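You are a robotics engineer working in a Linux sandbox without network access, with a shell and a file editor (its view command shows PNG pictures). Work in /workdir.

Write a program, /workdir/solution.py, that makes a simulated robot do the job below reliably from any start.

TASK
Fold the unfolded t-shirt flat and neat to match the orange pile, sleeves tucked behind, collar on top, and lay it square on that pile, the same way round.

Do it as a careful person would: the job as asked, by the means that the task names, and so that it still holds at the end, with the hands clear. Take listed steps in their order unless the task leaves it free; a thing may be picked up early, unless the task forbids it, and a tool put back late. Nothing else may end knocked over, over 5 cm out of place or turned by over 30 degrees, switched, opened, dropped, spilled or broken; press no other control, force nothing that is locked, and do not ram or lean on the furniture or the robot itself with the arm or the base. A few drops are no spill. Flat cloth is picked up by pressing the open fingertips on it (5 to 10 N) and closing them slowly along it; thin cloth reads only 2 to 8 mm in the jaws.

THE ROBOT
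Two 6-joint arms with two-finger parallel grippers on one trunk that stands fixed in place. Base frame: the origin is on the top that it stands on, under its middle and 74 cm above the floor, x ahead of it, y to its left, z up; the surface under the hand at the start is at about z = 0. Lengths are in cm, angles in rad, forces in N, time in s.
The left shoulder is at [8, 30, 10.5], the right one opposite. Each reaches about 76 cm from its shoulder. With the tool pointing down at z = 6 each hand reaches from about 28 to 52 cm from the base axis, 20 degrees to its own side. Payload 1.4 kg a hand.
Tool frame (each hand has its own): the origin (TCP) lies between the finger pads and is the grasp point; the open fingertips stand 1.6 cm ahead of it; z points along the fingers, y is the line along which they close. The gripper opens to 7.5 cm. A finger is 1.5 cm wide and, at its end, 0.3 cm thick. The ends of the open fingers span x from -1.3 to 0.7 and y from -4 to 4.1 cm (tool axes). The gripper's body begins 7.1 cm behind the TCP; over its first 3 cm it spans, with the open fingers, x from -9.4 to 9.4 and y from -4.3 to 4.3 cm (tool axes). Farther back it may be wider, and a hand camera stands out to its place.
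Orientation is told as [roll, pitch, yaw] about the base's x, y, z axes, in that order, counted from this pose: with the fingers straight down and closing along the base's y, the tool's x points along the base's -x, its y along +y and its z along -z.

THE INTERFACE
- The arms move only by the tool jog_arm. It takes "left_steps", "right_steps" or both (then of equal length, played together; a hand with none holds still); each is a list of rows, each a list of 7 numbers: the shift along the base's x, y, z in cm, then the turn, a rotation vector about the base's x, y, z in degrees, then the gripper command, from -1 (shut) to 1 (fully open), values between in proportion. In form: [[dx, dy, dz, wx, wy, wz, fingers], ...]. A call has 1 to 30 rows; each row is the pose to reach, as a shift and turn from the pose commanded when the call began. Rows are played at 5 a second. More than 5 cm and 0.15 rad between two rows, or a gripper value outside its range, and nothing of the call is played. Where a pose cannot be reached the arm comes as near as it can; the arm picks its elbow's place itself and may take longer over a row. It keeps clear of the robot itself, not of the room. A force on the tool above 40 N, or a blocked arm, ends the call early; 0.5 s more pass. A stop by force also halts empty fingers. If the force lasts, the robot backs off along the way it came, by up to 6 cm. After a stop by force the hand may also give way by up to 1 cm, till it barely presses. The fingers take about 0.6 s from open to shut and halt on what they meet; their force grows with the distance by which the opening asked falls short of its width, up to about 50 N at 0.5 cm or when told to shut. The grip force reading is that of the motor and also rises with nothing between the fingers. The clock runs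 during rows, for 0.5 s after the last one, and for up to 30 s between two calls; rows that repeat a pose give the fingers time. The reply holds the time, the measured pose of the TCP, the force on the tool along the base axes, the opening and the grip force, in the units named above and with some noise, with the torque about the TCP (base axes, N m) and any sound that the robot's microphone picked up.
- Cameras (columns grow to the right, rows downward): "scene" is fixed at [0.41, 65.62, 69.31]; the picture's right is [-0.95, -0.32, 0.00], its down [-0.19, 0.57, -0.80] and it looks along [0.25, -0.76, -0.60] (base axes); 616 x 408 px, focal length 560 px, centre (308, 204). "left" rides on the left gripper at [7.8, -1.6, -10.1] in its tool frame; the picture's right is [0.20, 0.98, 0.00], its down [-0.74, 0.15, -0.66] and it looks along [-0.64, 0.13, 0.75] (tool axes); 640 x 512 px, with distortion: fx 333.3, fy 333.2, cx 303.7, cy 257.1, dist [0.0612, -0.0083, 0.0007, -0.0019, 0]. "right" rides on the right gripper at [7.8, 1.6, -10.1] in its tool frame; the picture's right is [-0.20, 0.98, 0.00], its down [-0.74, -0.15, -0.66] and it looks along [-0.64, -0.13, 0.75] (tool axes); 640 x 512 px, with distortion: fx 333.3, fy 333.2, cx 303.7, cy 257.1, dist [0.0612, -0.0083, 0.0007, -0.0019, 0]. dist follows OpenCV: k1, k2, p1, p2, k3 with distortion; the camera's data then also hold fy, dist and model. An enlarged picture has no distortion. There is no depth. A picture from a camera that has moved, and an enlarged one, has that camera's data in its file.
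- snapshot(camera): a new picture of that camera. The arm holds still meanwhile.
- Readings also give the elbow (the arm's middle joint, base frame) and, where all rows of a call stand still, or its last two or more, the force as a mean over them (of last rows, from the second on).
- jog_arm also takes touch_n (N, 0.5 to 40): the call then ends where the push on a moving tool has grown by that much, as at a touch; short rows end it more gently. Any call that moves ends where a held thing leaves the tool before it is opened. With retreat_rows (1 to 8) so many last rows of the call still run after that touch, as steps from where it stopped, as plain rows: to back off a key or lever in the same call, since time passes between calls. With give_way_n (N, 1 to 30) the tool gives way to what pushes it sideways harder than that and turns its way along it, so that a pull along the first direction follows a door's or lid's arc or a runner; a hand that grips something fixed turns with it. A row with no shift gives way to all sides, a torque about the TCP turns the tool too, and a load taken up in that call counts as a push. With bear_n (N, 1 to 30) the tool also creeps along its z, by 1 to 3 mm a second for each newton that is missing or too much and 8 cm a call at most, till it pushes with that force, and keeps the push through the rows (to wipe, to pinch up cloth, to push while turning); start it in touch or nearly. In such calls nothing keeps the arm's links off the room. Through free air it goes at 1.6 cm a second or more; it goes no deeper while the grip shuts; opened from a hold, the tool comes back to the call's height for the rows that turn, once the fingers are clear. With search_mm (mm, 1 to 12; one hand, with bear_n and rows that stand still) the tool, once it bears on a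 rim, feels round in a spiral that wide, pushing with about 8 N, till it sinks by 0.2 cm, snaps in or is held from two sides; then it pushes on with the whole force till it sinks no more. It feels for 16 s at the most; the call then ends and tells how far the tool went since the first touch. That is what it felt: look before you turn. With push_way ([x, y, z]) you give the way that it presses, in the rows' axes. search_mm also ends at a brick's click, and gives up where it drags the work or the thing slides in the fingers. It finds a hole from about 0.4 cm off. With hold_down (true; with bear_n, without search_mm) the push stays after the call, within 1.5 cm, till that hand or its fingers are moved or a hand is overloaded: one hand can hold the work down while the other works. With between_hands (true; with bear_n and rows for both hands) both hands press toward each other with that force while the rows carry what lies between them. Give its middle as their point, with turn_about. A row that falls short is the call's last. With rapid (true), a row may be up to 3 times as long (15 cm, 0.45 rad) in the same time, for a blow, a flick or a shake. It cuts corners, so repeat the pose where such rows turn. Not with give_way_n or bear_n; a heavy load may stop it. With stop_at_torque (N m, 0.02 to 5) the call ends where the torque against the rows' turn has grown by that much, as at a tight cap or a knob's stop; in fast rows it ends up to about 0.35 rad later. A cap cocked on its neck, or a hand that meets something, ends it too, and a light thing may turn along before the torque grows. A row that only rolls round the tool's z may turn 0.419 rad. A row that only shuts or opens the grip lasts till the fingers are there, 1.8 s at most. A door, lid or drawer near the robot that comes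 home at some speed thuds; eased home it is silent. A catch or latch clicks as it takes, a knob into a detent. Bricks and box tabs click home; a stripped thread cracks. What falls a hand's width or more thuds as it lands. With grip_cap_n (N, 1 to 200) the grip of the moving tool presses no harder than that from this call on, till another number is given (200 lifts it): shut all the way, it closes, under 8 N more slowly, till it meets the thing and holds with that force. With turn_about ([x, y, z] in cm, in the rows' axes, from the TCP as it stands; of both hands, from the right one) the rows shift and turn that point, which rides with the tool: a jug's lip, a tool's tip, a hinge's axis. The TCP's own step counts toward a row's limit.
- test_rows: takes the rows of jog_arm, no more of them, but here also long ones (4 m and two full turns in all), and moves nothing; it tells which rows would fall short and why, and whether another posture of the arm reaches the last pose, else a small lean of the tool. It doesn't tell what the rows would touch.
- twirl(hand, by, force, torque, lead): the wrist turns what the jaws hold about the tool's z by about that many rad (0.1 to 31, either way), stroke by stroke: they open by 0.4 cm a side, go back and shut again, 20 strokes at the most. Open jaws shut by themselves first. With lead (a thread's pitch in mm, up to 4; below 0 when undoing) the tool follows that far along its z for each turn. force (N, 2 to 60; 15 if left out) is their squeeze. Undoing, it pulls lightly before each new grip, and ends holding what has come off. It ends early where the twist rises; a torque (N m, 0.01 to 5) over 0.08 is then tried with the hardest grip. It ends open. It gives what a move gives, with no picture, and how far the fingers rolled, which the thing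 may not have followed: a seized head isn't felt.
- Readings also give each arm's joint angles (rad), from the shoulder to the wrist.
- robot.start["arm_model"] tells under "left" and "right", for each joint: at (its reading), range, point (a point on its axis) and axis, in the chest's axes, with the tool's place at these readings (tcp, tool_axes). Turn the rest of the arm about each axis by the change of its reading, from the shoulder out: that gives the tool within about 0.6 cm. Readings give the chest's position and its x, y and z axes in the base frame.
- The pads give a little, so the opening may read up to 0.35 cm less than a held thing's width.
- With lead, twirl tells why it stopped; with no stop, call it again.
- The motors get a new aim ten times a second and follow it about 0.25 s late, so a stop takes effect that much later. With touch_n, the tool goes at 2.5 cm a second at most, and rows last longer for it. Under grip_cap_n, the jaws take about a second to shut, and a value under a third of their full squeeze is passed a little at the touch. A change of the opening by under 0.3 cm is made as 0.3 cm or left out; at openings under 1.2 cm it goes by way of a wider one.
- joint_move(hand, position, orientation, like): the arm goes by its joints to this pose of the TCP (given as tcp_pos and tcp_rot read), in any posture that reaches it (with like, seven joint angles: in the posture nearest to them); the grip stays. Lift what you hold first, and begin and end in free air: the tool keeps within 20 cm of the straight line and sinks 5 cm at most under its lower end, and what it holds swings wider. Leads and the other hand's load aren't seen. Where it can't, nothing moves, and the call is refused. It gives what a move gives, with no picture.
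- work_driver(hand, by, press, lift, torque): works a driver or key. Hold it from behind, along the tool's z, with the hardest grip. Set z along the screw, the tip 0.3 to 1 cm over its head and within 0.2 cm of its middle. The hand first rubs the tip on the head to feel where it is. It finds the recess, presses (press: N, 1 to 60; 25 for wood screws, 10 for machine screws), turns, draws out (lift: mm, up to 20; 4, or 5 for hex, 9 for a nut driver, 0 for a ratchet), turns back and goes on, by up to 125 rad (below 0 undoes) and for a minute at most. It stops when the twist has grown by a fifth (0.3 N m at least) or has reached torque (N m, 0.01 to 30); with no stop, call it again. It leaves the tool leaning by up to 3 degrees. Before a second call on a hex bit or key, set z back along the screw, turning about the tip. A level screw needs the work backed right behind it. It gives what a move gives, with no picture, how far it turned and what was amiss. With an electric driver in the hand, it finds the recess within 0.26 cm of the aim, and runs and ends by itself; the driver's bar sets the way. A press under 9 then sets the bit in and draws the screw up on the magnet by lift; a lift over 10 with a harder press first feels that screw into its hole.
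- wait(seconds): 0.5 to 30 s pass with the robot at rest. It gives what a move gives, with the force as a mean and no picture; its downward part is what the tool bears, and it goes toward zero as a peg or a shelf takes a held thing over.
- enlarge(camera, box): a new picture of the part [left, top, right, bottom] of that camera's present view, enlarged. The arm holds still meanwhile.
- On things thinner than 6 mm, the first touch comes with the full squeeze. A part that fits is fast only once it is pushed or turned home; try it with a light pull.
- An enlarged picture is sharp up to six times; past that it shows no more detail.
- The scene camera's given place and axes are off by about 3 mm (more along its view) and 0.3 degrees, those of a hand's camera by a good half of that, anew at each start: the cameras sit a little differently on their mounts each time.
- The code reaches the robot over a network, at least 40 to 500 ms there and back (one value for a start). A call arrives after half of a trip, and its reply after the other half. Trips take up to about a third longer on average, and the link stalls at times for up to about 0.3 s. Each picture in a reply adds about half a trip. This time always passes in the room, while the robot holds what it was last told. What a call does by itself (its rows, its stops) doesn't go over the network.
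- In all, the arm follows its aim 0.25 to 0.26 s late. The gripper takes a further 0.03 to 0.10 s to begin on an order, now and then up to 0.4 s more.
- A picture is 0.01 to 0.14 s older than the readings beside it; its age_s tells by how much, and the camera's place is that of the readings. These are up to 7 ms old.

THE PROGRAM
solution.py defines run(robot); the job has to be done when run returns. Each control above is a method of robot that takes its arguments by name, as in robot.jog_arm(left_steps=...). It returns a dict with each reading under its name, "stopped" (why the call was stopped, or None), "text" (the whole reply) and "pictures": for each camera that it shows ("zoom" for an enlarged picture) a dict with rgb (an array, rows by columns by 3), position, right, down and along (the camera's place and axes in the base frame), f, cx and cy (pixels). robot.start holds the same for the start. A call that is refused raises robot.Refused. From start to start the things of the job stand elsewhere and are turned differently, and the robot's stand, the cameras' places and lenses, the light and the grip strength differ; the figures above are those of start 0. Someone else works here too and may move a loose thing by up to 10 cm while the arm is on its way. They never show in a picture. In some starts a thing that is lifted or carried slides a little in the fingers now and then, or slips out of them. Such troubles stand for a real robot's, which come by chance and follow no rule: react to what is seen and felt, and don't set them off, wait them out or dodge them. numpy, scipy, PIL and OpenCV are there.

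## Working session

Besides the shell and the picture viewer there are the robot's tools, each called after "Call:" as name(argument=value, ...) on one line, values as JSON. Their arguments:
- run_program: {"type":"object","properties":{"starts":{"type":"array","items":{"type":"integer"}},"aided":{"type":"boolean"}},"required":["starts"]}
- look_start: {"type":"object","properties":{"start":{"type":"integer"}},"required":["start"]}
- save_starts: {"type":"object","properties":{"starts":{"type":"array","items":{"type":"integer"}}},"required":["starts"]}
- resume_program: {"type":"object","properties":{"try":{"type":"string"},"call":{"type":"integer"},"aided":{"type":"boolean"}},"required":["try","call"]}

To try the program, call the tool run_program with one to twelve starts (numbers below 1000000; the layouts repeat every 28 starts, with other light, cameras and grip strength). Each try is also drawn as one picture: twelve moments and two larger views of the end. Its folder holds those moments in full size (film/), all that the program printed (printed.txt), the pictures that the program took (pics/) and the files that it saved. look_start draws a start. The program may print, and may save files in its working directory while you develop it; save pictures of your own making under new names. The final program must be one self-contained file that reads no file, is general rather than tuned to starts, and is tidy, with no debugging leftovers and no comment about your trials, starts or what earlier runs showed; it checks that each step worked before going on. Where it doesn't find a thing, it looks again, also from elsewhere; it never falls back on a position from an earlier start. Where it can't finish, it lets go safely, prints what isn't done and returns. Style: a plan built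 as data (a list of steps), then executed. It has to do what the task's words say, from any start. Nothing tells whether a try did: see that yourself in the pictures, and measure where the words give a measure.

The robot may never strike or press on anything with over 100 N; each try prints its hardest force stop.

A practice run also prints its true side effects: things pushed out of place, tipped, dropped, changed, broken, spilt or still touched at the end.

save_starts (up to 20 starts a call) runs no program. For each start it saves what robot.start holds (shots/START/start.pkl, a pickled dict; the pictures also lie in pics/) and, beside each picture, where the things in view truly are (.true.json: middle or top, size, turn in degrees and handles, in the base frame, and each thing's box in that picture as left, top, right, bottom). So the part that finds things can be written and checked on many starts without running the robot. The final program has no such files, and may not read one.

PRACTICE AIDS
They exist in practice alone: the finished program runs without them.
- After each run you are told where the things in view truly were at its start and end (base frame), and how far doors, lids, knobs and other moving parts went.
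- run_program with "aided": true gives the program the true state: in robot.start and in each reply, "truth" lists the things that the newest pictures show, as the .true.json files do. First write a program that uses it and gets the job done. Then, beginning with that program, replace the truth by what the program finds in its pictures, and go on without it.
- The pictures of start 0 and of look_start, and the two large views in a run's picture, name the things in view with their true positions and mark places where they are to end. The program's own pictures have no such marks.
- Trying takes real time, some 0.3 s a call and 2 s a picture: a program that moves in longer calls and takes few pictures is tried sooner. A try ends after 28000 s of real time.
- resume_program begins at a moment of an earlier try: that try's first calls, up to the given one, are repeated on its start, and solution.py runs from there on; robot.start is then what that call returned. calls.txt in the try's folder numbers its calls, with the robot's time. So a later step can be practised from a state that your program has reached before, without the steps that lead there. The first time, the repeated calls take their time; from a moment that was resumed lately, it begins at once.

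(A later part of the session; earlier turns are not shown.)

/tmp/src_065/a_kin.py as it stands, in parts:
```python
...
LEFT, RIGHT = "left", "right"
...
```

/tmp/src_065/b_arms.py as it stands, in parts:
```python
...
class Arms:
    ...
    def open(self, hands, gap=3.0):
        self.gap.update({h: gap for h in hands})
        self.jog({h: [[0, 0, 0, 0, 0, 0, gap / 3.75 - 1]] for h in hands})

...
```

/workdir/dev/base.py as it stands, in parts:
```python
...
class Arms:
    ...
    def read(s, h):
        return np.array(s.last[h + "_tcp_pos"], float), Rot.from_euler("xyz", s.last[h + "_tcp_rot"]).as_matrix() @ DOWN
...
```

```bash
cd /workdir && cat src/c_view.py src/d_table.py
```

```text
# ------------------------------------------------------------------------------------------------ pictures

CAMERA_AT = np.array([7.8, -1.6, -11.7])    # the left hand's camera from the finger tips, and its right, down and along
CAMERA_AXES = np.array([[0.202, 0.979, 0.0], [-0.738, 0.152, -0.657], [-0.643, 0.133, 0.754]])
# Where the nearly shut left hand hides its own camera's view, in focal lengths from the picture's centre.
FINGERS = np.array([(-0.09, -0.21), (0.09, -0.21), (0.46, 0.24), (0.48, 0.44), (0.68, 0.5), (0.75, 0.9), (-0.75, 0.9),
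                    (-0.66, 0.5), (-0.53, 0.3), (-0.45, 0.17)])
LOOKING_GAP = 1.3
CELL, MAP_LO, MAP_SHAPE = 0.2, np.array([-8.0, -66.0]), (410, 850)
GRID = MAP_LO + CELL * np.stack(np.indices(MAP_SHAPE), -1)


def sample(image, xy, order=1):
    """Values of a map of the table at places in cm."""
    return map_coordinates(image, np.moveaxis((xy - MAP_LO) / CELL, -1, 0), order=order, mode="nearest")


def blur(image, cm):
    return cv2.GaussianBlur(image.astype(np.float32), (0, 0), cm / CELL)


def depth(mask):
    """How far each cell lies inside the mask, in cm."""
    return cv2.distanceTransform(mask.astype(np.uint8), cv2.DIST_L2, 5) * CELL


def grown(mask, cm):
    return depth(~mask) <= cm if cm > 0 else depth(mask) > -cm


def blobs(mask, least):
    """The connected parts of a mask with at least that many square cm, largest first."""
    _, labels, stats, _ = cv2.connectedComponentsWithStats(mask.astype(np.uint8))
    order = 1 + np.argsort(-stats[1:, 4])
    return [labels == i for i in order if stats[i, 4] * CELL ** 2 >= least]


class Picture:
    """A picture, its colours sorted into table, orange cloth and the rest, and the place of its camera."""

    def __init__(self, data, arm=None, q=None):
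        self.data, self.arm, self.q = data, arm, q
        self.rgb = cv2.GaussianBlur(data["rgb"].astype(np.float32), (0, 0), 0.8) + 2
        red, yellow = (np.log(self.rgb[..., i] / self.rgb[..., i + 1]) for i in (0, 1))
        light = self.rgb[..., 0]
        woody = (np.abs(red - 0.22) < 0.14) & (np.abs(yellow - 0.37) < 0.13) & (light > 70)
        hue = [np.median(c[woody]) for c in (red, yellow, light)] if woody.sum() > 3000 else (0.22, 0.36, 160.0)
        self.wood = (np.abs(red - hue[0]) < 0.09) & (np.abs(yellow - hue[1] - 0.03) < 0.12) & (light > 0.5 * hue[2])
        self.orange = np.clip(0.5 + (red - hue[0] - 0.2) / 0.4, 0, 1) * (yellow > 0.12 + 0.3 * red) * (light > 35)
        self.clear = np.ones(light.shape, np.uint8)
        if arm:
            cv2.fillPoly(self.clear, [np.int32((FINGERS * [SIDE[arm.h], 1]) * data["f"] + [data["cx"], data["cy"]])], 0)
        self.light = np.log(self.rgb.mean(2))
        self.place(arm.error if arm else np.zeros(6))

    def placings(self, errors):
        """The camera's place and axes for rows of errors: of the arm that carries it, or else of its mount."""
        eye, read = self.data["position"], np.array([self.data[k] for k in ("right", "down", "along")])
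        if not self.arm:
            return eye + errors[:, 3:], read @ Rot.from_rotvec(errors[:, :3]).as_matrix()
        tip, R = self.arm.read_pose(self.q)
        tips, turn = self.arm.pose(self.q, errors)
        return tips + turn @ (R.T @ (eye - tip)), read @ R @ turn.transpose(0, 2, 1)

    def place(self, error):
        self.error = error
        self.eye, self.axes = (a[0] for a in self.placings(error[None]))

    def hide(self, balls, radii):
        """Marks the parts of the picture that these balls of the arms hide."""
        for u, v, ahead, r in zip(*self.pixels(balls), (balls - self.eye) @ self.axes[2], radii):
            if ahead > 2 * r and u != -9:
                cv2.circle(self.clear, (int(u), int(v)), int(self.data["f"] * (r + 1.5) / ahead), 0, -1)

    def rays(self, xy):
        return (np.c_[xy, np.zeros(len(xy))] - self.eye) @ self.axes.T

    def landings(self, rays, errors):
        """Where rays of the camera meet the table, for each row of errors."""
        eye, frame = self.placings(errors)
        d = rays @ frame
        return eye[:, None, :2] - d[..., :2] * eye[:, None, 2:] / np.minimum(d[..., 2:], -1)

    def pixels(self, points):
        d = (points - self.eye).astype(np.float32) @ self.axes.T.astype(np.float32)
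        x, y = (d[..., i] / np.maximum(d[..., 2], 1e-2) for i in (0, 1))
        k1, k2, p1, p2, _ = map(float, self.data.get("dist", np.zeros(5)))
        r = np.minimum(x * x + y * y, 3)
        s = 1 + r * (k1 + k2 * r)
        u = self.data["cx"] + self.data["f"] * (x * s + 2 * p1 * x * y + p2 * (r + 2 * x * x))
        v = self.data["cy"] + self.data.get("fy", self.data["f"]) * (y * s + 2 * p2 * x * y + p1 * (r + 2 * y * y))
        return np.where(r < 3, u, -9).astype(np.float32), np.where(r < 3, v, -9).astype(np.float32)

    def from_above(self, *layers, z=0.0):
        """The layers as maps of the level plane at height z."""
        u, v = self.pixels(np.dstack([GRID, np.full(MAP_SHAPE, z)]))
        return [cv2.remap(layer.astype(np.float32), u, v, cv2.INTER_LINEAR) for layer in layers]

    def grain(self):
        """The grain of the wood as a map, and where it shows."""
        light, wood = self.from_above(self.light, self.wood)
        wood = grown(wood > 0.9, -0.6) & (length(GRID - self.eye[:2]) < 2.2 * self.eye[2])
        fine, broad = (blur(light * wood, cm) / (blur(wood, cm) + 1e-6) for cm in (0.2, 0.9))
        wood = grown(wood, -0.5)
        return np.clip(fine - broad, -0.06, 0.06) * wood, wood

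    @cached_property
    def spots(self):
        """Rays to spots of bare table, in no order, and the grain there."""
        grain, wood = self.grain()
        some = np.random.default_rng(0).permutation(np.count_nonzero(wood))[::5]
        return self.rays(GRID[wood][some]), grain[wood][some]


class Grain:
    """A map of the table's grain. Laying a hand's pictures onto it tells where that hand truly is."""

    def __init__(self, pictures):
        self.total, self.count = np.zeros(MAP_SHAPE, np.float32), np.zeros(MAP_SHAPE, np.float32)
        self.rng = np.random.default_rng(1)
        for picture in pictures:
            self.add(picture)

    def add(self, picture):
        grain, wood = picture.grain()
        self.total += grain
        self.count += wood
        self.mean, self.known = self.total / np.maximum(self.count, 1), np.minimum(self.count, 1)

    def overlap(self, picture):
        rays, grain = picture.spots
        inside = sample(self.known, picture.landings(rays, picture.error[None])[0], 0) > 0
        return rays[inside], grain[inside]

    def fit(self, pictures, around, spread, tries):
        """The error of the arm, within `spread` of `around`, that lays the pictures best; also how well."""
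        spots = [(p, *self.overlap(p)) for p in pictures]
        spots = [s for s in spots if len(s[1]) > 500]
        if not spots:
            return around, 0.0

        def compare(x, n, order=1):
            n //= len(spots)
            places = np.concatenate([p.landings(rays[:n], around + x @ spread) for p, rays, _ in spots], 1)
            seen = np.concatenate([grain[:n] for _, _, grain in spots])
            return sample(self.mean, places, order), seen * sample(self.known, places, order)

        def likeness(x, n, order=1):
            a, b = compare(x, n, order)
            return (a * b).sum(1) / np.sqrt((a * a).sum(1) * (b * b).sum(1) + 1e-9)

        def misfit(x):
            return np.c_[np.subtract(*compare(x, 3000)) / 0.04, x]

        guesses = np.r_[np.zeros((1, len(spread))), self.rng.standard_normal((tries, len(spread)))]
        rough = np.concatenate([likeness(g, 700, 0) for g in np.array_split(guesses, 1 + tries // 500)])
        fits = np.array([descend(misfit, g) for g in guesses[np.argsort(-rough)[:1 + tries // 500]]])
        scores = likeness(fits, 3000)
        return around + fits[np.argmax(scores)] @ spread, float(scores.max())

    def align(self, picture, wide=1.0):
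        """Corrects the place of one picture; False if it does not lie well on the map."""
        picture.place(picture.arm.error)
        error, score = self.fit([picture], picture.arm.error, POSTURE_ERROR * wide, int(300 * wide ** 2))
        if score > 0.8:
            picture.place(error)
        return score > 0.8


POSTURE_ERROR = np.diag([0.004, 0.004, 0.005, 0.008, 0.008, 0.008, 0.25, 0.25, 0.25, 0, 0, 0])[:9]
MOUNT_ERROR = np.array([0.005, 0.005, 0.005, 0.4, 0.4, 0.4])


def descend(misfit, x, rounds=8):
    """Least squares by Gauss-Newton steps; `misfit` takes rows of unknowns."""
    for _ in range(rounds):
        r = misfit(x + np.r_[np.zeros((1, len(x))), 0.02 * np.eye(len(x))])
        J = (r[1:] - r[0]) / 0.02
        x = x - np.linalg.solve(J @ J.T, J @ r[0])
    return x


def arm_error_spread(arm):
    """How the errors of an arm are spread: several degrees at the wrist, but under a cm at the finger tips."""
    q = np.array([0, 0.6, 1.3, 1.24, 0, 0])
    sizes = np.r_[np.radians([1.2, 1.4, 1.4, 3.0, 2.4, 3.2]), 0.25, 0.2, 0.25, 0.5, 0.35, 0.35]
    moves = (arm.pose(q, np.diag(sizes) * 0.01)[0] - arm.read_pose(q)[0]) / 0.01 / [1.0, 0.6, 0.6]
    return np.linalg.cholesky(np.linalg.inv(np.eye(ERRORS) + moves @ moves.T)).T * sizes


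def calibrate(arms, scenes, pictures):
    """Finds the errors of both arms and of the scene camera from pictures of the table. Returns the grain's map."""
    spread, grain = arm_error_spread(arms[0]), Grain(scenes)
    own = {arm: slice(6 + i * ERRORS, 6 + (i + 1) * ERRORS) for i, arm in enumerate(arms)}
    for arm in arms:
        taken = [p for p in pictures if p.arm is arm]
        seeds = [np.zeros(ERRORS)] + [grain.fit([p], np.zeros(ERRORS), spread, 1500)[0] for p in taken]
        arm.error = max((grain.fit(taken, seed, 0.5 * spread, 1000) for seed in seeds), key=lambda fit: fit[1])[0]
    for wide in (2.0, 1.5, 1.0):
        ties = [(p, grain.overlap(p)[0][:40]) for p in pictures if grain.align(p, wide)]
        if min(sum(p.arm is arm for p, _ in ties) for arm in arms) < 2:
            raise Trouble("the hands' pictures do not match the scene camera's")
        ties = [(p, rays, scenes[0].rays(p.landings(rays, p.error[None])[0])) for p, rays in ties]

        def misfit(x):
            apart = [p.landings(rays, x[:, own[p.arm]] @ spread)
                     - scenes[0].landings(seen, x[:, :6] * MOUNT_ERROR) for p, rays, seen in ties]
            apart = [d.reshape(len(x), -1) / max(0.5, 1.6 * np.sqrt(np.mean(d[0] ** 2))) for d in apart]
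            return np.concatenate(apart + [x], 1)

        x = descend(misfit, np.zeros(6 + 2 * ERRORS))
        for arm in arms:
            arm.error = x[own[arm]] @ spread
        for scene in scenes:
            scene.place(x[:6] * MOUNT_ERROR)
        grain = Grain(scenes)
    for picture in sorted(pictures, key=lambda p: -len(grain.overlap(p)[0])):
        if grain.align(picture) or len(grain.overlap(picture)[0]) <= 500:
            grain.add(picture)
    return grain


def view_posture(arms, h, places, side=None):
    """A posture from which the hand's camera sees as many of the places on the table as steeply as may be."""
    arm, others, mirror = arms.arm[h], arms.balls(OTHER[h]), np.array([1, SIDE[h], 1])
    points = np.c_[places, np.zeros(len(places))][arms.rng.permutation(len(places))[:80]]
    window = np.zeros((200, 200), np.uint8)
    window[27:173, 13:187] = 1
    cv2.fillPoly(window, [np.int32(100 + 100 * FINGERS * mirror[1::-1])], 0)
    window = 1 / (1 + np.exp(-(depth(window > 0) - depth(window == 0)) / CELL / 2 + 2))
    found = []
    for sign in (1, 0, -1) if side is None else (side,):
        mean = np.array([np.radians(bearing(places.mean(0) - arm.foot[:2])), 0, 1.3, 1.4, -0.4 * sign, 1.5 * sign])
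        spread = np.array([0.5, 0.3, 0.4, 0.2, 0.4, 0.4])
        for _ in range(10):
            Q = np.clip(mean + spread * arms.rng.standard_normal((300, 6)), Q_LO + 0.02, Q_HI - 0.02)
            Q[:, 1] = np.maximum(Q[:, 1], -0.35)
            tip, R = arm.pose(Q)
            rays = points - (tip + R @ (CAMERA_AT * mirror))[:, None]
            d = rays @ R @ (CAMERA_AXES * mirror).T
            u, v = np.clip(100 + 100 * d[..., :2] / np.maximum(d[..., 2:], 1), 0, 199).astype(int).transpose(2, 0, 1)
            slant = length(rays[..., :2]) / np.maximum(-rays[..., 2], 1)
            cost = -100 * (window[v, u] * np.exp(-0.5 * slant ** 2)).mean(1) + 0.5 * length(Q - arms.joints(h))
            cost += 5 * (np.maximum(0, 18 - tip[:, 2]) + arms.crowding(arm.balls(Q), others))
            order = np.argsort(cost)[:25]
            mean, spread = Q[order].mean(0), Q[order].std(0) * 1.3 + 1e-3
        found.append((cost[order[0]], Q[order[0]]))
    return min(found, key=lambda f: f[0])[1]


# ------------------------------------------------------------------------------------------------ the table

PILE_HEIGHT = 4.2
# For each picture of the survey: the hand, the middle and size of what it looks at, and the side that its camera is on.
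SURVEY = [(LEFT, (52, 55), (30, 56), None), (LEFT, (22, 62), (34, 44), None), (RIGHT, (50, 0), (30, 50), 0),
          (RIGHT, (50, 5), (30, 36), 1), (RIGHT, (50, 0), (30, 36), -1), (RIGHT, (46, -2), None, 0),
          (RIGHT, (22, -14), (28, 50), None), (LEFT, (22, 48), (32, 40), None), (LEFT, (26, 12), (30, 50), None),
          (LEFT, (50, 10), (30, 50), 0), (LEFT, (48, 5), (30, 36), 1), (LEFT, (48, 15), (30, 36), -1),
          (LEFT, (46, 12), None, 0), (LEFT, (46, 12), None, 1), (LEFT, (46, 12), None, -1)]


def filled(polygon):
    """The cells inside a polygon."""
    corners = np.int32(np.round((polygon - MAP_LO)[:, ::-1] / CELL * 16))
    return cv2.fillPoly(np.zeros(MAP_SHAPE, np.uint8), [corners], 1, shift=4) > 0


def outline(mask):
    contours = cv2.findContours(mask.astype(np.uint8), cv2.RETR_EXTERNAL, cv2.CHAIN_APPROX_NONE)[0]
    return MAP_LO + CELL * max(contours, key=len)[:, 0, ::-1]


def area(mask):
    return np.count_nonzero(mask) * CELL ** 2


def see_through(pictures, z):
    """The cells of the level z through which some picture shows bare table."""
    clear = np.zeros(MAP_SHAPE, bool)
    for p in pictures:
        wood = p.from_above(p.wood, z=z)[0] > 0.9
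        clear |= grown(grown(wood, -0.6), 0.6) & (length(GRID - p.eye[:2]) < 2 * (p.eye[2] - z))
    return grown(grown(grown(clear, 1.0), -4.5), 3.5)


class Box:
    """A rectangle on the table: its middle, the bearing of its length, and its length and width."""

    def __init__(self, middle, heading, size):
        self.middle, self.heading, self.size = np.asarray(middle, float), heading, np.asarray(size, float)

    @classmethod
    def around(cls, mask, toward):
        """The box whose sides fit the mask's outline best, headed as nearly as may be to the bearing `toward`."""
        edge = outline(mask)

        def sides(heading):
            points = spun(edge, -heading)
            lo, hi = np.percentile(points, [6, 94], axis=0)
            return np.minimum(np.minimum(np.abs(points - lo), np.abs(points - hi)).min(1), 1.0).mean(), heading, lo, hi

        _, heading, lo, hi = min((sides(toward + turn) for turn in np.arange(-45, 45, 0.5)), key=lambda s: s[0])
        return cls(spun((lo + hi) / 2, heading), heading, hi - lo)

    def outside(self, points):
        """Places given along and across the box, in the base frame."""
        return self.middle + spun(points, self.heading)

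    def inside(self, points):
        return spun(points - self.middle, -self.heading)

    def corners(self):
        return self.outside(np.array([(1, 1), (1, -1), (-1, -1), (-1, 1)]) * self.size / 2)

    def cells(self, margin=0.0):
        return filled(Box(self.middle, self.heading, self.size + 2 * margin).corners())


class Pack(Box):
    """The box around a folded shirt or a stack of them, how well they fill it, and where the print on top lies in it."""

    def __init__(self, view, mask, toward):
        box = Box.around(mask, toward)
        super().__init__(box.middle, box.heading, box.size)
        if area(view.print & mask) < 12:
            raise Trouble("the print does not show on top")
        self.edge, self.emblem = outline(mask), self.inside(GRID[view.print & mask]).mean(0)
        self.fill = area(mask & self.cells()) / self.size.prod()
        self.jut = (np.abs(self.inside(self.edge)) - self.size / 2).max()
        self.fold_end, self.collar_end = self.size[0] / 2 + self.emblem[0] * np.array([1, -1])


class View:
    """The level plane at height z, put together from pictures; each place mostly from the one that sees it steepest."""

    def __init__(self, pictures, z=0.5):
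        total, weight = 0.0, np.full(MAP_SHAPE, 1e-12)
        for p in pictures:
            colours, clear = p.from_above(np.dstack([p.data["rgb"], p.orange]), p.clear, z=z)
            w = np.minimum(depth(clear > 0.9), 3.0) * np.exp(-4 * (length(GRID - p.eye[:2]) / (p.eye[2] - z)) ** 2)
            total, weight = total + colours * w[..., None], weight + w
        self.rgb, self.seen = total[..., :3] / weight[..., None], weight > 0.015
        self.orange = (total[..., 3] / weight > 0.5) & self.seen
        self.cloth = grown(grown(binary_fill_holes(self.orange), -0.5), 0.5)
        self.print = self.cloth & ~self.orange & self.seen & (self.rgb[..., 1] > 0.7 * self.rgb[..., 0])


class Table:
    """Looks at the table with the hands' cameras, and keeps track of where it is bare and where the pile lies."""

    def __init__(self, arms):
        self.arms, self.grain, self.pile = arms, None, None
        self.clearance = None                # how far each place lies from the things on the table

    def snapshot(self, h):
        arms = self.arms
        picture = Picture(arms.robot.snapshot(camera=h)["pictures"][h], arms.arm[h], arms.joints(h))
        if self.grain:
            self.grain.align(picture)
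        picture.hide(np.r_[arms.balls(OTHER[h]), arms.balls(h)[:4]], np.r_[RADII, RADII[:4]])
        return picture

    def picture_from(self, h, q):
        self.arms.gap[h] = LOOKING_GAP
        self.arms.reach(h, q, hold=2)
        return self.snapshot(h)

    def survey(self):
        """Calibrates the arms, maps the bare table, and finds the pile. Returns where the shirt lies."""
        arms, pictures, scenes = self.arms, [], []
        self.grain = None
        for i, (h, middle, size, side) in enumerate(SURVEY):
            if size:
                q = view_posture(arms, h, GRID[Box(middle, 0, size).cells()], side)
            else:
                q = arms.solve(h, at(middle, 17), axes(90 + 80 * side + bearing(middle - FOOT[h][:2])))[0]
            pictures.append(self.picture_from(h, q))
            if h == RIGHT and SURVEY[i + 1][0] == LEFT:
                arms.park(RIGHT)
            if i % 6 == 1 or i == len(SURVEY) - 1:
                scenes.append(Picture(arms.robot.snapshot(camera="scene")["pictures"]["scene"]))
        self.grain = calibrate([arms.arm[h] for h in HANDS], scenes, pictures)
        view = View(pictures, PILE_HEIGHT)
        found = sorted(blobs(view.cloth, 80)[:2], key=lambda b: area(b & view.print))
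        if len(found) < 2:
            raise Trouble("the shirt and the pile are not both in sight")
        self.pile = Box.around(found[1], bearing(GRID[found[1]].mean(0) - GRID[found[1] & view.print].mean(0)))
        self.map_room(*(see_through(scenes + pictures, z) for z in (0.0, TUB_HEIGHT - 0.5)))
        return GRID[found[0]].mean(0)

    def map_room(self, bare, open_above):
        """Keeps where the table is bare, and where nothing stands as high as a tub."""
        self.arms.walls = (np.percentile(GRID[bare][:, 0], 99.5) - 1, np.percentile(GRID[bare][:, 1], 0.5) - 2)
        open_above = open_above | self.pile.cells(2.5) | (GRID[..., 0] > self.arms.walls[0] - 12)
        self.clearance, from_tubs = depth(bare & open_above) - depth(~(bare & open_above)), depth(open_above)
        self.arms.room = lambda points: np.min(
            [np.hypot(np.maximum(sample(apart, points[..., :2]), 0), np.maximum(points[..., 2] - height, 0))
             for apart, height in ((self.clearance, PILE_HEIGHT - 1), (from_tubs, TUB_HEIGHT + 0.5))], 0)

    def find(self, guess, z, apart_from=None):
        """Takes pictures until the cloth that lies near the cells `guess` is wholly in them.

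        Returns their view of the level z, the cloth's silhouette in it, and the pictures."""
        pictures, wanted = [], guess
        for _ in range(6):
            pictures.append(self.picture_from(LEFT, view_posture(self.arms, LEFT, GRID[wanted])))
            view = View(pictures, z)
            found = blobs(view.cloth if apart_from is None else view.cloth & ~apart_from, 80)
            found = [b for b in found if area(b & grown(guess, 4.0 * len(pictures))) > 40]
            wanted = (grown(found[0], 1.0) if found else grown(guess, 4.0 * len(pictures))) & ~view.seen
            if found and area(wanted) < 0.5:
                return view, found[0], pictures
            wanted = grown(wanted, 3.0) | (guess & ~view.seen) if wanted.any() else guess
        raise Trouble("the cloth that was looked for is not in sight")

    def find_shirt(self, guess, z=0.6):
        return self.find(guess, z, self.pile.cells(3.0))[:2]

    def find_stack(self, guess, height, apart_from=None):
        """A view of the top of a flat-sided stack, and the place that the stack takes."""
        view, top, pictures = self.find(guess.cells(5.0), height, apart_from)
        foot = View(pictures, 0.0)
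        return view, blobs(top & (foot.cloth | ~foot.seen), 0)[0]

    def find_pile(self):
        view, mask = self.find_stack(self.pile, PILE_HEIGHT)
        if area(view.print & mask) < 5:
            raise Trouble("the pile's print does not show")
        box = Box.around(mask, bearing(GRID[mask].mean(0) - GRID[view.print & mask].mean(0)))
        self.pile = Box(box.outside((0, -0.3)), box.heading + 1, box.size)

    def place(self, footprint, reaches, headings):
        """The frame in which a footprint lies clearest of things, with each (hands, point, distance) in free reach."""
        origins = GRID[100:390:5, 250:650:5].reshape(-1, 1, 2)
        options = []
        for heading in headings:
            clearance = sample(self.clearance, origins + spun(footprint, heading))
            cost = np.maximum(0, 4 - clearance.min(1)) ** 2 + 0.001 * (heading - np.mean(headings)) ** 2
            for hands, point, most in reaches:
                spot = origins[:, 0] + spun(point, heading)
                far = np.min([length(spot - FOOT[h][:2]) for h in hands], 0)
                cramped = (6 - sample(self.clearance, spot)) * (1.0 if LEFT in hands else 1.6)
                cost += (np.maximum(0, [far + 3 - most, 21 - far, cramped]) ** 2).sum(0)
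            options.append((cost.min(), Box(origins[np.argmin(cost), 0], heading, (0, 0))))
        return min(options, key=lambda o: o[0])[1]
```

```bash
cd /workdir && cat src/e_shirt.py src/x_dev.py; cat /tmp/e7.py /tmp/e9.py; diff /tmp/src_059/f_job.py src/f_job.py | head -150
```

```text
# ------------------------------------------------------------------------------------------------ the shirt

# Half of the flat shirt's outline, along it from the collar and across it: neck, shoulder, sleeve, armpit and hem.
HALF = np.array([(1.5, 0), (1.1, 2.8), (0, 5.0), (4.5, 12.7), (10.0, 23.8), (17.3, 21.0), (16.5, 16.0), (42.5, 16.0),
                 (42.5, 0)])
PATTERN = np.r_[HALF, HALF[::-1] * [1, -1]]
LENGTH = 42.5
DIAGONAL = 51.0                             # from a corner of the hem to the tip of the far sleeve
SHOULDER = np.array([5.4, 14.5])            # where a hand holds the top edge
SLEEVE = np.array([12.0, 23.0])             # where a hand holds the cuff
PRINT = np.array([15.0, 0.0])
INSET = 1.2                                 # how far inside an edge it is pinched


def edge_points(first, last):
    """Points along the pattern's outline between two of its corners, on both sides, and their inward normals."""
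    points, normals = [], []
    for a, b in zip(HALF[first:last], HALF[first + 1:last + 1]):
        n = int(length(b - a)) + 1
        points += [a + (b - a) * (i + 0.5) / n for i in range(n)]
        normals += [unit(bearing(b - a) - 90)] * n
    return tuple(np.array([v, np.array(v) * [1, -1]]) for v in (points, normals))


NECK, SHOULDERS, SLEEVES, SIDES, HEM = (edge_points(*ends) for ends in ((0, 2), (2, 3), (3, 6), (6, 7), (7, 8)))


class Shirt:
    """The shirt's silhouette, and the place where the pattern of the flat shirt fits it best, if told `near` a frame."""

    def __init__(self, view, mask, near=None):
        self.view, self.mask, self.edge = view, mask, outline(mask)
        self.inset = blur(depth(mask) - depth(~mask), 0.2)
        inward = self.inward(self.edge[::4])
        poses = np.concatenate([np.c_[self.edge[::4], inward + turn] for turn in range(-40, 41, 8)])
        poses[:, :2] -= HALF[0, 0] * unit(poses[:, 2]).T
        if near:
            strays = length(poses[:, :2] - near.middle) / 12 + np.abs(wrap(poses[:, 2] - near.heading)) / 30
            poses = poses[np.argsort(strays)[:80]]
        rng = np.random.default_rng(0)
        for keep, spread in ((30, 0.8), (10, 0.5), (5, 0.3), (3, 0.15)):
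            poses = poses[np.argsort(-self.likeness(poses))[:keep]]
            poses = np.r_[poses, poses.repeat(60, 0) + rng.standard_normal((60 * keep, 3)) * [1, 1, 4] * spread]
        best = poses[np.argmax(self.likeness(poses))]
        self.frame = Box(best[:2], wrap(best[2]), (0, 0))
        self.neck, self.shoulders, self.sleeves, self.sides, self.hem = (
            self.matches(part, best[None], 1.0)[0] for part in (NECK, SHOULDERS, SLEEVES, SIDES, HEM))
        self.face_up = area(view.print & mask & (length(GRID - self.frame.outside(PRINT)) < 9)) > 4
        signs = np.array([min(self.neck), min(self.shoulders), max(self.sleeves)])
        self.is_flat = area(mask) > 1280 and max(self.neck) > 0.8 and min(self.shoulders) > 0.4
        self.is_open = self.is_flat or (area(mask) > 600 and signs.min() > 0.4 and signs.sum() > 1.9)

    def inward(self, points):
        slope = [sample(self.inset, points + d) - sample(self.inset, points - d) for d in 1.5 * np.eye(2)]
        return np.degrees(np.arctan2(slope[1], slope[0]))

    def matches(self, part, poses, slack):
        """How well a part of the pattern's outline lies on the silhouette's, for each pose and either side."""
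        c, s = unit(poses[:, 2])
        turn = np.array([[c, s], [-s, c]]).transpose(2, 0, 1)[:, None]
        on, within = (sample(self.inset, poses[:, None, None, :2] + p @ turn) for p in (part[0], part[0] + 1.5 * part[1]))
        return (np.exp(-0.5 * (on / slack) ** 2) * np.clip(within - on, 0, 1)).mean(2)

    def likeness(self, poses):
        weights = ((NECK, 1.5, 0.5), (SHOULDERS, 1.0, 0.7), (SLEEVES, 1.0, 1.0), (SIDES, 1.0, 1.0))
        return sum(weight * self.matches(part, poses, slack).mean(1) for part, weight, slack in weights)

    def grip(self, place, inward, inset=INSET):
        """Where, and closing which way, to pinch the edge that lies near a place of the pattern."""
        line = self.frame.outside(place + np.arange(-4, 4, 0.2)[:, None] * unit(inward))
        return line[np.argmin(np.abs(sample(self.inset, line) - inset))], self.frame.heading + inward

    def bare_shoulder(self, side):
        """The place of the pattern at which to hold a shoulder, clear of a sleeve that is turned over onto it."""
        along, across = self.frame.inside(self.edge).T
        across = np.clip(max(side * across[along < 18]) - 8.5, 11.5, SHOULDER[1])
        return np.array([np.interp(across, HALF[2:5, 1], HALF[2:5, 0]), side * across])

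    def cuffs(self):
        """The points of the outline that stand out farthest to either side, at the level of the sleeves."""
        along, across = self.frame.inside(self.edge).T
        return [self.edge[np.argmax(side * across - 0.4 * np.abs(along - 10) - 50 * (along > 20))] for side in (1, -1)]

    def tip(self, point, inset=1.5):
        """Where, and closing which way, to pinch a tip of the silhouette."""
        cells = GRID[self.mask]
        inward = bearing(cells[length(cells - point) < 4.0].mean(0) - point)
        return point + inset * unit(inward), inward

    def farthest(self, origin):
        return self.edge[np.argmax(length(self.edge - origin))]

    def span(self, level, axis=0):
        """Where the silhouette begins and ends on a line across the shirt or, with axis 1, along it."""
        steps = np.arange(-30, 55, 0.1)
        lines = np.stack(np.broadcast_arrays(level + np.array([[-1.0], [0.0], [1.0]]), steps)[::1 - 2 * axis], -1)
        inside = sample(self.inset, self.frame.outside(lines)).mean(0) > 0
        if not inside.any():
            raise Trouble("the shirt does not have its shape")
        return steps[inside][[0, -1]]

import time, pickle, traceback
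def log(*a):
    with open('log.txt','a') as f: print(*a,file=f)
_jog=Arms.jog
def jog(self,rows,**o):
    t=time.time();t0=self.last['time'];aim={h:np.array(self.last[h+'_tcp_pos'])+r[-1][:3] for h,r in rows.items()}
    _jog(self,rows,**o)
    for h in rows: log(f"t={self.last['time']} real {time.time()-t:.0f}/{self.last['time']-t0:.1f}",h[0],'tip',self.tip(h).round(1),'err',(self.last[h+'_tcp_pos']-aim[h]).round(1),'q',self.joints(h).round(2),'F',self.last[h+'_force'],'gap',self.last[h+'_finger_gap'],self.last[h+'_grip_force'])
    extra=[l for l in self.last['text'].split('\n') if not l.startswith(('left_','right_','time','chest','left joints','right joints','hardest','stops so'))]
    if extra: log('   >>',extra)
Arms.jog=jog
L_,R_=HANDS
A=lambda *v:np.array(v,float)
TRUTH={};NV=[0]
_snap=Table.snapshot
def snapshot(self,h):
    rb=self.arms.robot
    class W:
        def snapshot(s,camera):
            r=rb.snapshot(camera=camera)
            for t in r.get('truth',[]): TRUTH[t['name']]=t
            return r
    self.arms.robot=W()
    try: p=_snap(self,h)
    finally: self.arms.robot=rb
    if self.grain: log('   align',(p.arm.pose(p.q,p.error)[0]-p.arm.pose(p.q)[0]).round(1),'eye',p.eye.round(0))
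    return p
Table.snapshot=snapshot
def keep(tag,view,mask,frame=None,box=None):
    NV[0]+=1;t=TRUTH.get('orange t-shirt',{})
    log('   KEEP',NV[0],tag,{k:t.get(k) for k in ('own_corners','neck','lies_open','top_z')})
    pickle.dump(dict(tag=tag,rgb=cv2.imencode('.png',np.uint8(view.rgb.clip(0,255)))[1],mask=np.packbits(mask),print=np.packbits(view.print),truth=dict(TRUTH),lines=([(frame.outside(PATTERN),(0,255,255))] if frame else [])+([(box.corners()[[0,1,2,3,0]],(0,255,255))] if box else [])),open(f'view{NV[0]:02d}.pkl','wb'))
_mr=Table.map_room
def map_room(self,*m): self._maps=m;_mr(self,*m)
Table.map_room=map_room
def save_state(j):
    T=j.table;pickle.dump(dict(err={h:j.arms.arm[h].error for h in HANDS},grain=(T.grain.total.astype(np.float16),T.grain.count.astype(np.uint8)),maps=[np.packbits(m) for m in T._maps],walls=j.arms.walls,pile=(T.pile.middle,T.pile.heading,T.pile.size)),open('state.pkl','wb'))
def resumed(robot,state):
    import base64,zlib
    if isinstance(state,dict): state=state[min(state,key=lambda t:abs(t-robot.start.get('time',0)))]
    d=pickle.loads(zlib.decompress(base64.b85decode(state)))
    j=Job(robot);a=j.arms;T=j.table;a.last=robot.wait(seconds=0.5)
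    a.gap={h:(0 if a.last[h+'_finger_gap']<1.2 else a.last[h+'_finger_gap']) for h in HANDS}
    for h in HANDS: a.arm[h].error=np.array(d['err'][h])
    G=T.grain=Grain([]);G.count=np.frombuffer(d['known'],np.uint8).reshape(MAP_SHAPE).astype(np.float32);G.total=np.frombuffer(d['mean'],np.int8).reshape(MAP_SHAPE).astype(np.float32)/200;G.mean,G.known=G.total.copy(),G.count.copy()
    T.pile=Box(*d['pile']);T.map_room(*[np.frombuffer(d.get(k,d['free']),np.uint8).reshape(MAP_SHAPE)>0 for k in ('free','above')])
    return j
def zoom(a,box=(290,0,470,170)): a.robot.enlarge(camera='scene',box=list(box))
_cal=calibrate
def calibrate(arms,scenes,pictures):
    out=[]
    for p in scenes+pictures:
        d=dict(p.data);d['png']=cv2.imencode('.png',d.pop('rgb'))[1];k=p.arm.h if p.arm else 'scene';out.append(dict(kind=k,pic=d,q={k:p.q}))
    pickle.dump(out,open('survey.pkl','wb'))
    return _cal(arms,scenes,pictures)
STEP=['']
_look=Job.look
def look(self,z=0.6,near=None):
    s=_look(self,z,near);keep(STEP[0],s.view,s.mask,s.frame)
    log('   fit',s.frame.middle.round(1),round(s.frame.heading),*[np.round(x,2) for x in (s.neck,s.shoulders,s.sleeves,s.sides,s.hem)],'up',s.face_up,'open',s.is_open,round(area(s.mask)))
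    if STEP[0] in('fold_sleeve','fold_hem','lay_flat') and s.is_open|(STEP[0]!='lay_flat'): 
        try: log('   spans',np.array([s.span(l) for l in (6,12.5,14.5,20,26,32,38.5)]).T.round(1).tolist())
        except Trouble: pass
    return s
Job.look=look
_hem=Job.hem_ahead
def hem_ahead(self,strip):
    r=_hem(self,strip);log('   hem',r);return r
Job.hem_ahead=hem_ahead
_fs=Table.find_stack
def find_stack(self,guess,height,apart_from=None):
    v,m=_fs(self,guess,height,apart_from);b=Box.around(m,guess.heading);pr=v.print&m
    if STEP[0]!='find_pile': keep(STEP[0],v,m,box=self.pile if STEP[0]=='check_stack' else b)
    log('   stack',b.middle.round(1),round(b.heading),b.size.round(1),'fill',round(area(m&b.cells())/b.size.prod(),2),'print',round(area(pr)),pr.any() and b.inside(GRID[pr].mean(0)).round(1),'rel',self.pile.inside(b.middle).round(1));return v,m
Table.find_stack=find_stack
_att=attempt
def attempt(job,name,action,*a):
    STEP[0]=action.__name__;log('STEP',STEP[0],a,job.arms.last['time'])
    def act(job,*a):
        try: action(job,*a)
        except Exception as e: log('TROUBLE',STEP[0],repr(e),'line',[f.name for f in traceback.extract_tb(e.__traceback__)][2:]);raise
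    r=_att(job,name,act,*a)
    if r and STEP[0]=='survey': save_state(job)
    return r
def steps(j,first,last=None):
    N=[s.action.__name__ for s in PLAN]
    for s in PLAN[N.index(first):(len(N)-N[::-1].index(last) if last else None)]:
        if not attempt(j,s.name,s.action,*s.arguments): return False
    return True
_req=Job.require
def require(self,good,passable,trouble):
    if STEP[0]!='check_strip' or not passable: return _req(self,good,passable,trouble)
    if not good: log('   WOULD REJECT',trouble)
Job.require=require
CUT=450
class Cut(Exception): pass
_att2=attempt
def attempt(job,name,action,*a):
    if job.arms.last['time']>CUT and action.__name__ in('take_out','draw_out','take_back'): raise Cut()
    return _att2(job,name,action,*a)
_run=run
def run(robot):
    try: _run(robot)
    except Cut: print('cut')
def run(robot):
    j=resumed(robot,STATE);frame=Box((54,21),170,(0,0))
    j.where=Box(frame.outside((13, 0)), frame.heading, (38, 58)).cells();STEP[0]='spread'
    s=j.look();j.sleeves=[s.farthest(frame.outside((30,100*k))) for k in (1,-1)]
    steps(j,'hang_by_sleeves',LAST)
    print(*[l for l in open('log.txt') if 'fit' in l[:7]])
12a13
> CROSSING = 17.5                             # its height over the pile: lower, the pile is dragged along; higher, it curls
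16a18,27
> # The course, as (ahead, height), for a shirt that hangs by its sleeves. The hands draw back so that the collar lies out
> # ahead of them, and then on again to pull out the pleat that this makes.
> COLLAR_FIRST = [(26, 33), (17, 23), (8, 11.5), (11, 7), (12, 3), (0, 2.5)]
> 
> 
> def slope(drop):
>     """The course, as (ahead, height), on which cloth that hangs so far down comes to lie flat."""
>     return [(drop * (1 - t), drop + 2 - (drop - 0.5) * t ** 1.2) for t in np.linspace(0, 1, 5)]
> 
> 
27c38
<         self.where = self.shirt = self.flat = self.pack = None
---
>         self.where = self.shirt = self.sleeves = self.flat = self.pack = None
102,104c113,115
<         """Hangs the shirt from its lowest point until it lies stretched from a sleeve to a corner of the hem."""
<         self.look()
<         for enough in (44.5, 44.5, 44.5, 43):
---
>         """Hangs the shirt from its lowest point until it lies stretched from a sleeve to the hem or the other sleeve."""
>         by_a_sleeve = self.look().is_open or length(np.subtract(*self.ends())) < 35
>         for enough in (42.8 if by_a_sleeve else 44.5, 44.5, 44.5, 43):
116,117c127,128
<     def lay(self, frame, width, drop):
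<         """Lifts the edge that both hands hold, stretches it, and lays the shirt out along the frame's heading."""
---
>     def lay(self, frame, width, course):
>         """Lifts the edge that both hands hold, stretches it, and lays the shirt out by a course of (ahead, height)."""
127,130c138,140
<         start, stiff = frame.outside((drop, 0)), HINGED if width < 35 else LOOSE
<         up = [key(now, 8, 0), key((2 * now + start) / 3, drop * 0.6, 0.5), key((now + 2 * start) / 3, drop + 6),
<               key(start, drop + 2)]
<         down = [key(start + t * (frame.middle - start), drop + 2 - (drop - 0.5) * t ** 1.2) for t in (0.25, 0.5, 0.75, 1)]
---
>         start, top, stiff = frame.outside((course[0][0], 0)), course[0][1], HINGED if width < 35 else LOOSE
>         up = [key(now, 8, 0), key((2 * now + start) / 3, (top - 2) * 0.6, 0.5), key((now + 2 * start) / 3, top + 4),
>               key(start, top)]
132c142
<         arms.carry(down, 15.0, stiff=stiff)
---
>         arms.carry([key(frame.outside((ahead, 0)), z) for ahead, z in course[1:]], 15.0, stiff=stiff)
137,138c147,148
<     def stretch(self, ends, frame):
<         """Takes the shirt by two of its ends and lays it out along the frame."""
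---
>     def take_ends(self, ends):
>         """Pinches two ends of the shirt, and tells how far apart they are."""
143,145c153
<         self.where = Box(frame.outside((13, 0)), frame.heading, (38, 58)).cells()
<         self.lay(frame, length(spots[LEFT][0] - spots[RIGHT][0]), 30.0)
<         return self.look()
---
>         return length(spots[LEFT][0] - spots[RIGHT][0])
148c156
<         """Lays the shirt down by a sleeve and the far corner of the hem, which opens its top part."""
---
>         """Lays the shirt down by its ends. Notes its sleeves if the hem and the shoulders still lie on each other."""
152,157c160,166
<         shirt = self.stretch(self.ends(), frame)
<         held_by_sleeves = area(shirt.mask & Box(frame.outside((21, 0)), frame.heading, (2, 60)).cells()) > 2 * 29.5
<         if held_by_sleeves and not shirt.is_open:
<             sleeve, corner = (shirt.farthest(frame.outside(origin)) for origin in ((0, -100), (-100, 70)))
<             shirt = self.stretch((sleeve, corner), frame)
<         if not shirt.is_open:
---
>         width = self.take_ends(self.ends())
>         self.where = Box(frame.outside((13, 0)), frame.heading, (38, 58)).cells()
>         self.lay(frame, width, slope(30.0))
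>         shirt, self.sleeves = self.look(), None
>         if area(shirt.mask & Box(frame.outside((21, 0)), frame.heading, (2, 60)).cells()) > 2 * 29.5 and not shirt.is_open:
>             self.sleeves = [shirt.farthest(frame.outside((30, 100 * side))) for side in (1, -1)]
>         elif not shirt.is_open:
160c169
<         if shirt.face_up:
---
>         elif shirt.face_up:
162,163c171,187
<         if area(shirt.mask) < 805:
<             raise Trouble("the hem lies over a shoulder")
---
>         elif area(shirt.mask) < 872:
>             self.sleeves = shirt.cuffs()
> 
>     def hang_by_sleeves(self):
>         """If the hem and the shoulders lie on each other, lets them fall apart and lays the shirt down collar first."""
>         if not self.sleeves:
>             return
>         frame = self.table.place([(s, t * side) for s, t in ((-12, 5), (-6, 16), (0, 24), (26, 16)) for side in (1, -1)],
>                                  [([RIGHT], (26, -23), 69), ([LEFT], (26, 23), 69), ([RIGHT], (12, -23), 61),
>                                   ([RIGHT], (0, -23), 58), ([LEFT], (0, 23), 58),
>                                   ([RIGHT], (-5, -14.5), 58), ([LEFT], (-5, 14.5), 58)], range(-35, 16, 5))
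>         width = self.take_ends(self.sleeves)
>         self.where = Box(frame.outside((8, 0)), frame.heading, (44, 56)).cells()
>         self.lay(frame, width, COLLAR_FIRST)
>         shirt = self.look(near=Box(frame.outside((-10, 0)), frame.heading, (0, 0)))
>         if shirt.face_up or min(shirt.neck) < 0.4:
>             raise Trouble("the collar end does not lie open and face down")
180c204
<             self.lay(Box(frame.outside(middle), frame.heading, (0, 0)), width + 0.8, LENGTH - held)
---
>             self.lay(Box(frame.outside(middle), frame.heading, (0, 0)), width + 0.8, slope(LENGTH - held))
293c317
<         for t in np.linspace(0, 1, 12)[1:]:
---
>         for t in np.linspace(0, 1, 16)[1:]:
296c320
<             z = min(np.interp(off_pile, [1, 11], [10, 3]), 6 + 0.45 * length(goal - point))
---
>             z = min(np.interp(off_pile, [1, 15], [CROSSING, 3]), 6 + 1.6 * length(goal - point))
299c323
<             arms.carry(keys, 9.0, hold=1)
---
>             arms.carry(keys, 12.0, hold=1)
```

```bash
cd /workdir && python - <<'E'
import re
s=open('src/f_job.py').read()
s=s.replace("COLLAR_FIRST = [(26, 33), (17, 23), (8, 11.5), (11, 7), (12, 3), (0, 2.5)]","COLLAR_FIRST = [(30, 33), (19, 23), (8, 11.5), (11, 7), (12, 3), (0, 2.5)]")
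s=s.replace("((-12, 5), (-6, 16), (0, 24), (26, 16))","((-12, 5), (-6, 16), (0, 24), (28, 16))").replace("[([RIGHT], (26, -23), 69), ([LEFT], (26, 23), 69),","[([RIGHT], (30, -23), 70), ([LEFT], (30, 23), 70),")
open('src/f_job.py','w').write(s)
E
cat dev/dry.py; (cat /tmp/st171.py /tmp/e9.py; echo "LAST='lay_flat'") | ./mk.sh
```

```text
# planning dry run on all layouts with an ideal shirt
import sys;sys.path.insert(0,'/workdir/dev')
from lib import *
from layouts import things
import time,os
OFF=lambda s:10 if s in (1,7,9,17,26) else 20 if s in (2,5,13,15,16,18,24) else 0
PILE={3:(22.1,62.1),6:(18.4,72.7),8:(17.7,74.2),9:(18.6,53.1),11:(18.7,74),12:(17.8,69.3),14:(17.5,70),15:(19.1,52.3),16:(26.4,42.1),18:(26.3,40.8),19:(17.8,72.4),24:(18.6,54.5),5:(26.3,40.1),7:(21.9,50.7),17:(21.8,50.8)}
class Rb:
    class Refused(Exception):pass
    start={'time':0}
class V: pass
def make(s,seed=0):
    rng=np.random.default_rng(seed+s);o=OFF(s);T=things(s)
    j=Job(Rb());a=j.arms;a.q={h:np.array([0,.435,1.265,1.447,0,0]) for h in HANDS};a.joints=lambda h:a.q[h]
    for h in HANDS: a.arm[h].error=rng.standard_normal(ERRORS)@arm_error_spread(a.arm[h])*0.7
    tubs=[Box(t['centre'][:2],t['yaw'],t['size'][:2]) for k,t in T.items() if 'laundry' in k]+[Box((43.3,-24.5-o),-90,(28,16.6)),Box((43.3,87.5-o),-90,(22,16.6))]
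    j.tubs=tubs;j.table.pile=Box(PILE.get(s,(22,62-o)),rng.uniform(-15,20),(21.2,18))
    top=filled(np.array([(-7,-40-o),(73.5,-40-o),(73.5,100),(-7,100)],float))
    for y in (30,-30): top&=length(GRID-(3,y))>11
    above=top.copy()
    for t in tubs: above&=~t.cells()
    j.table.map_room(above&~j.table.pile.cells(1),above)
    j.out=[];j.step=''
    def play(paths,speed,hold=0,**k):
        ways={h:np.vstack([a.q[h],Q]) for h,Q in paths.items()};n=len(next(iter(ways.values())))
        for t in np.linspace(0,n-1,6*(n-1)+1):
            for h,Q in ways.items(): a.q[h]=np.array([np.interp(t,np.arange(n),q) for q in Q.T])
            B={h:a.balls(h) for h in HANDS}
            for h in ways:
                b=B[h][1:];d=min((np.hypot(length(np.maximum(np.abs(t.inside(b[:,:2]))-t.size/2,0)),np.maximum(b[:,2]-7,0))-RADII[1:]).min() for t in tubs)
                j.worst['tub']=min(j.worst['tub'],d);j.worst['elbow']=min(j.worst['elbow'],a.q[h][2]);j.worst['axis']=min(j.worst['axis'],length(B[h][9,:2]-FOOT[h][:2]))
            j.worst['arm']=min(j.worst['arm'],(length(B[LEFT][:,None]-B[RIGHT])-RADII[:,None]-RADII).min())
        return True
    a.play=play;a.jog=lambda *x,**k:None;a.holds=lambda h:a.gap[h]==0
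    r=a.route
    def route(keys,start=None,stiff=FIRM):
        p,w=r(keys,start,stiff);j.worst['route']=max(j.worst['route'],w)
        for h in p:
            R=a.arm[h].pose(p[h][-1])[1];j.worst['turn']=max(j.worst['turn'],np.degrees(np.arccos(min(1,R[:,2]@keys[-1][h][1][:,2]))))
        return p,w
    a.route=route
    hv=a.hover
    def hover(P,*x):
        for h,q in P.items():
            R=a.arm[h].pose(q)[1];j.worst['tilt']=max(j.worst['tilt'],np.degrees(np.arccos(-R[2,2])));j.worst['unlevel']=max(j.worst['unlevel'],abs(np.degrees(np.arcsin(R[2,1]))))
        hv(P,*x)
    a.hover=hover
    return j
def do(j,name,f,*x):
    j.worst=dict(elbow=9,axis=99,tub=99,arm=99,route=0,turn=0,tilt=0,unlevel=0);e=''
    try: f(*x)
    except Trouble as t: e=str(t)
    w=j.worst;bad=e or w['elbow']<.5 or w['axis']<6 or w['tub']<1 or w['arm']<1.5 or w['route']>1.5 or w['unlevel']>3 or w['tilt']>38
    if bad or VERB: j.out.append(f"   {name} {e} "+' '.join(f'{k}={v:.1f}' for k,v in w.items()))
def synth(poly,frame):
    v=V();v.print=np.zeros(MAP_SHAPE,bool);s=Shirt(v,filled(frame.outside(poly)),frame);return s
def run1(s):
    j=make(s);a=j.arms;F=[];pl=j.table.place
    def place(*x): F.append(pl(*x));return F[-1]
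    j.table.place=place
    rng=np.random.default_rng(s)
    j.worst=dict(elbow=9,axis=99,tub=99,arm=99,route=0,turn=0,tilt=0,unlevel=0)
    a.park(RIGHT);a.go(LEFT,at(j.tubs[0].middle,18),90)
    do(j,'trail',j.trail,40.0);line=F[-1]
    for k in (0,52): do(j,f'pinch{k}',lambda:(a.pinch({LEFT:(line.outside((k,0)),line.heading)},4.0),j.trail()))
    class S: pass
    j.shirt=S();j.ends=lambda:list(line.outside([(0,0),(49,0)]));j.shirt.tip=lambda p:(p,bearing(line.outside((25,0))-p))
    def look(z=0,near=None):
        q=S();q.is_open=True;q.face_up=False;q.neck=[1];q.mask=np.zeros(MAP_SHAPE,bool);q.mask[:,:60]=True;return q
    j.look=look;j.shirt.face_up=False
    do(j,'spread',j.spread);sp=F[-1]
    TP=np.array([(0,-24),(8,-22),(8,-16),(31,-16),(31,16),(8,16),(8,22),(0,24)],float);lk=j.look
    j.shirt=synth(TP,sp);j.sleeves=[j.shirt.farthest(sp.outside((30,100*k))) for k in (1,-1)]
    do(j,'hang',j.hang_by_sleeves)
    if ONLY: print(s,OFF(s),sp.middle.round(),sp.heading,F[-1].middle.round(),F[-1].heading,*j.out);return
    # open shirt after the spread: collar away from held line
    fr=Box(sp.outside((14,12)),sp.heading-50+180+100,(0,0));fr=Box(*GEO(sp),(0,0))
    j.shirt=synth(PATTERN,fr)
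    def look(z=0,near=None):
        j.shirt=synth(PATTERN,Box(F[-1].middle+rng.normal(0,.7,2),F[-1].heading+rng.normal(0,2),(0,0)));return j.shirt
    j.look=look;do(j,'lay_flat',j.lay_flat);fl=F[-1];f0=j.shirt.frame;j.flat=f0
    lim=[30,30]
    def shape(i,sleeve):
        def look(z=0,near=None):
            P=PATTERN.copy();sd=np.sign(P[:,1]);side=(1,-1)[i]
            m=(sd==side)&((P[:,0]>30)|sleeve)|((sd==1)&(i==1));P[m,1]=np.clip(P[m,1],-8.7,8.7)
            j.shirt=synth(P,f0);j.shirt.frame=f0;return j.shirt
        return look
    for i,side in enumerate((1,-1)):
        j.look=shape(i,False);do(j,f'hem{side}',j.flip,side,SKIRT,14.6,0,.8,1.8)
        j.look=shape(i,True);do(j,f'sleeve{side}',j.fold_sleeve,side,i==1)
    j.hem_ahead=lambda s:None
    do(j,'half',j.fold_in_half)
    if j.pack: do(j,'stack',j.stack)
    pile=j.table.pile
    j.held_at=pile.middle;j.table.find_pile=lambda:None;do(j,'back',j.take_back)
    f=lambda b:f'{b.middle.round().tolist()} {b.heading}'
    cl=sample(j.table.clearance,fl.outside(PATTERN)).min()
    print(s,OFF(s),'line',f(line),'spread',f(sp),'flat',f(fl),f"cl {cl:.1f} at {PATTERN[np.argmin(sample(j.table.clearance,fl.outside(PATTERN)))]}");print(*j.out,sep='\n',end='\n' if j.out else '',flush=True)
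KIND=[0]
GEO=lambda sp:(sp.outside((19,-14)),sp.heading+130) if KIND[0]==0 else (sp.outside((23,14)),sp.heading-147)
VERB=False;ONLY=os.environ.get('ONLY')
if __name__=='__main__':
    for s in map(int,sys.argv[1:]): KIND[0]=s%2;run1(s)
```

Call:
resume_program(try="065_start171", call=78)

```text
start 171: the program ran to its end; ended at 393 s after 42 calls; force stops 0; side effects: none; picture: runs/069_start171/film.png
truly, at the start (base frame, cm): orange t-shirt middle [18.7, -3.0, 3.9], its own corners (two of the hem, then the upper outer ends) [[22.4, 1.0, 0.5], [19.7, -4.9, 0.6], [17.7, -11.6, 0.5], [17.1, 4.8, 0.5]], the middle of its top edge [17.3, -8.4, 4.5], 18% lying open; red napkin middle [43.3, -31.1, 2.0], its own corners [[35.5, -36.4, 2.3], [51.3, -37.0, 0.7], [51.2, -24.7, 0.5], [35.8, -24.8, 1.0]], 24% lying open; napkin tub middle [43.3, -24.5, 3.0], turned -90.0 degrees; green napkin middle [43.4, -17.8, 2.0], its own corners [[36.3, -26.6, 0.6], [50.9, -25.8, 0.6], [51.2, -12.2, 0.7], [35.4, -12.8, 0.5]], 27% lying open; laundry tub middle [19.2, -3.1, 3.5], turned -110.0 degrees
truly, at the end (base frame, cm): orange t-shirt middle [35.6, 32.6, 0.7], its own corners (two of the hem, then the upper outer ends) [[54.0, 49.3, 0.2], [57.3, 19.1, 0.9], [24.4, 11.4, 0.1], [34.8, 53.4, 0.1]], the middle of its top edge [29.4, 28.8, 0.2], 75% lying open; red napkin middle [43.3, -31.1, 2.0], its own corners [[35.5, -36.4, 2.3], [51.3, -37.0, 0.7], [51.2, -24.7, 0.5], [35.8, -24.8, 1.0]], 24% lying open; napkin tub middle [43.3, -24.5, 3.0], turned -90.0 degrees; green napkin middle [43.4, -17.8, 2.0], its own corners [[36.3, -26.6, 0.6], [50.9, -25.8, 0.6], [51.2, -12.2, 0.7], [35.4, -12.8, 0.5]], 27% lying open; folded orange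 t-shirt middle [22.0, 61.4, 3.1], turned -85.0 degrees; folded orange t-shirt middle [23.3, 62.2, 1.0], turned -88.0 degrees; laundry tub middle [19.2, -3.1, 3.5], turned -110.0 degrees
388 s, lay it flat, face down: the shirt does not lie open and face down
   fit [35.9 13.6] 82 [0.85 0.93] [0.52 0.36] [0.09 0.08] [0.55 0.88] [0.   0.06] up False open False 1046
    fit [32.1 29. ] -10 [0.9  0.97] [0.41 0.56] [0.   0.13] [0.66 0.61] [0. 0.] up False open False 1160
    fit [22.8 36.4] -7 [0.79 0.94] [0.76 0.35] [0.12 0.1 ] [0.45 0.45] [0. 0.] up False open False 1104
```

```bash
cd /workdir && cat /tmp/a7.py | head -30; python /tmp/a7.py 3 520 069:171:1,2,3
```

```text
import sys;sys.path.insert(0,'/workdir/dev')
from kv import *
I=[];N=[]
for a in sys.argv[3:]:
    r,s,k=a.split(':')
    for i in map(int,k.split(',')):
        d=load(f'/workdir/runs/{r}_start{s}/view{i:02d}.pkl')
        c=GRID[d['mask']];m=(c.min(0)+c.max(0))/2
        g=d['rgb'].astype(np.float32);g=g*200/np.percentile(g[d['mask']][:,0],90);d['rgb']=np.uint8((g+.8*(g-blur(g,1.2))).clip(0,255))
        x=np.clip(m[0],15,50);I.append(draw(d,True,(x-23,x+23,m[1]-29,m[1]+29)));N.append(d['name'][4:]+' '+d['tag'])
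sheet(I,int(sys.argv[1]),int(sys.argv[2]),labels=N)
```

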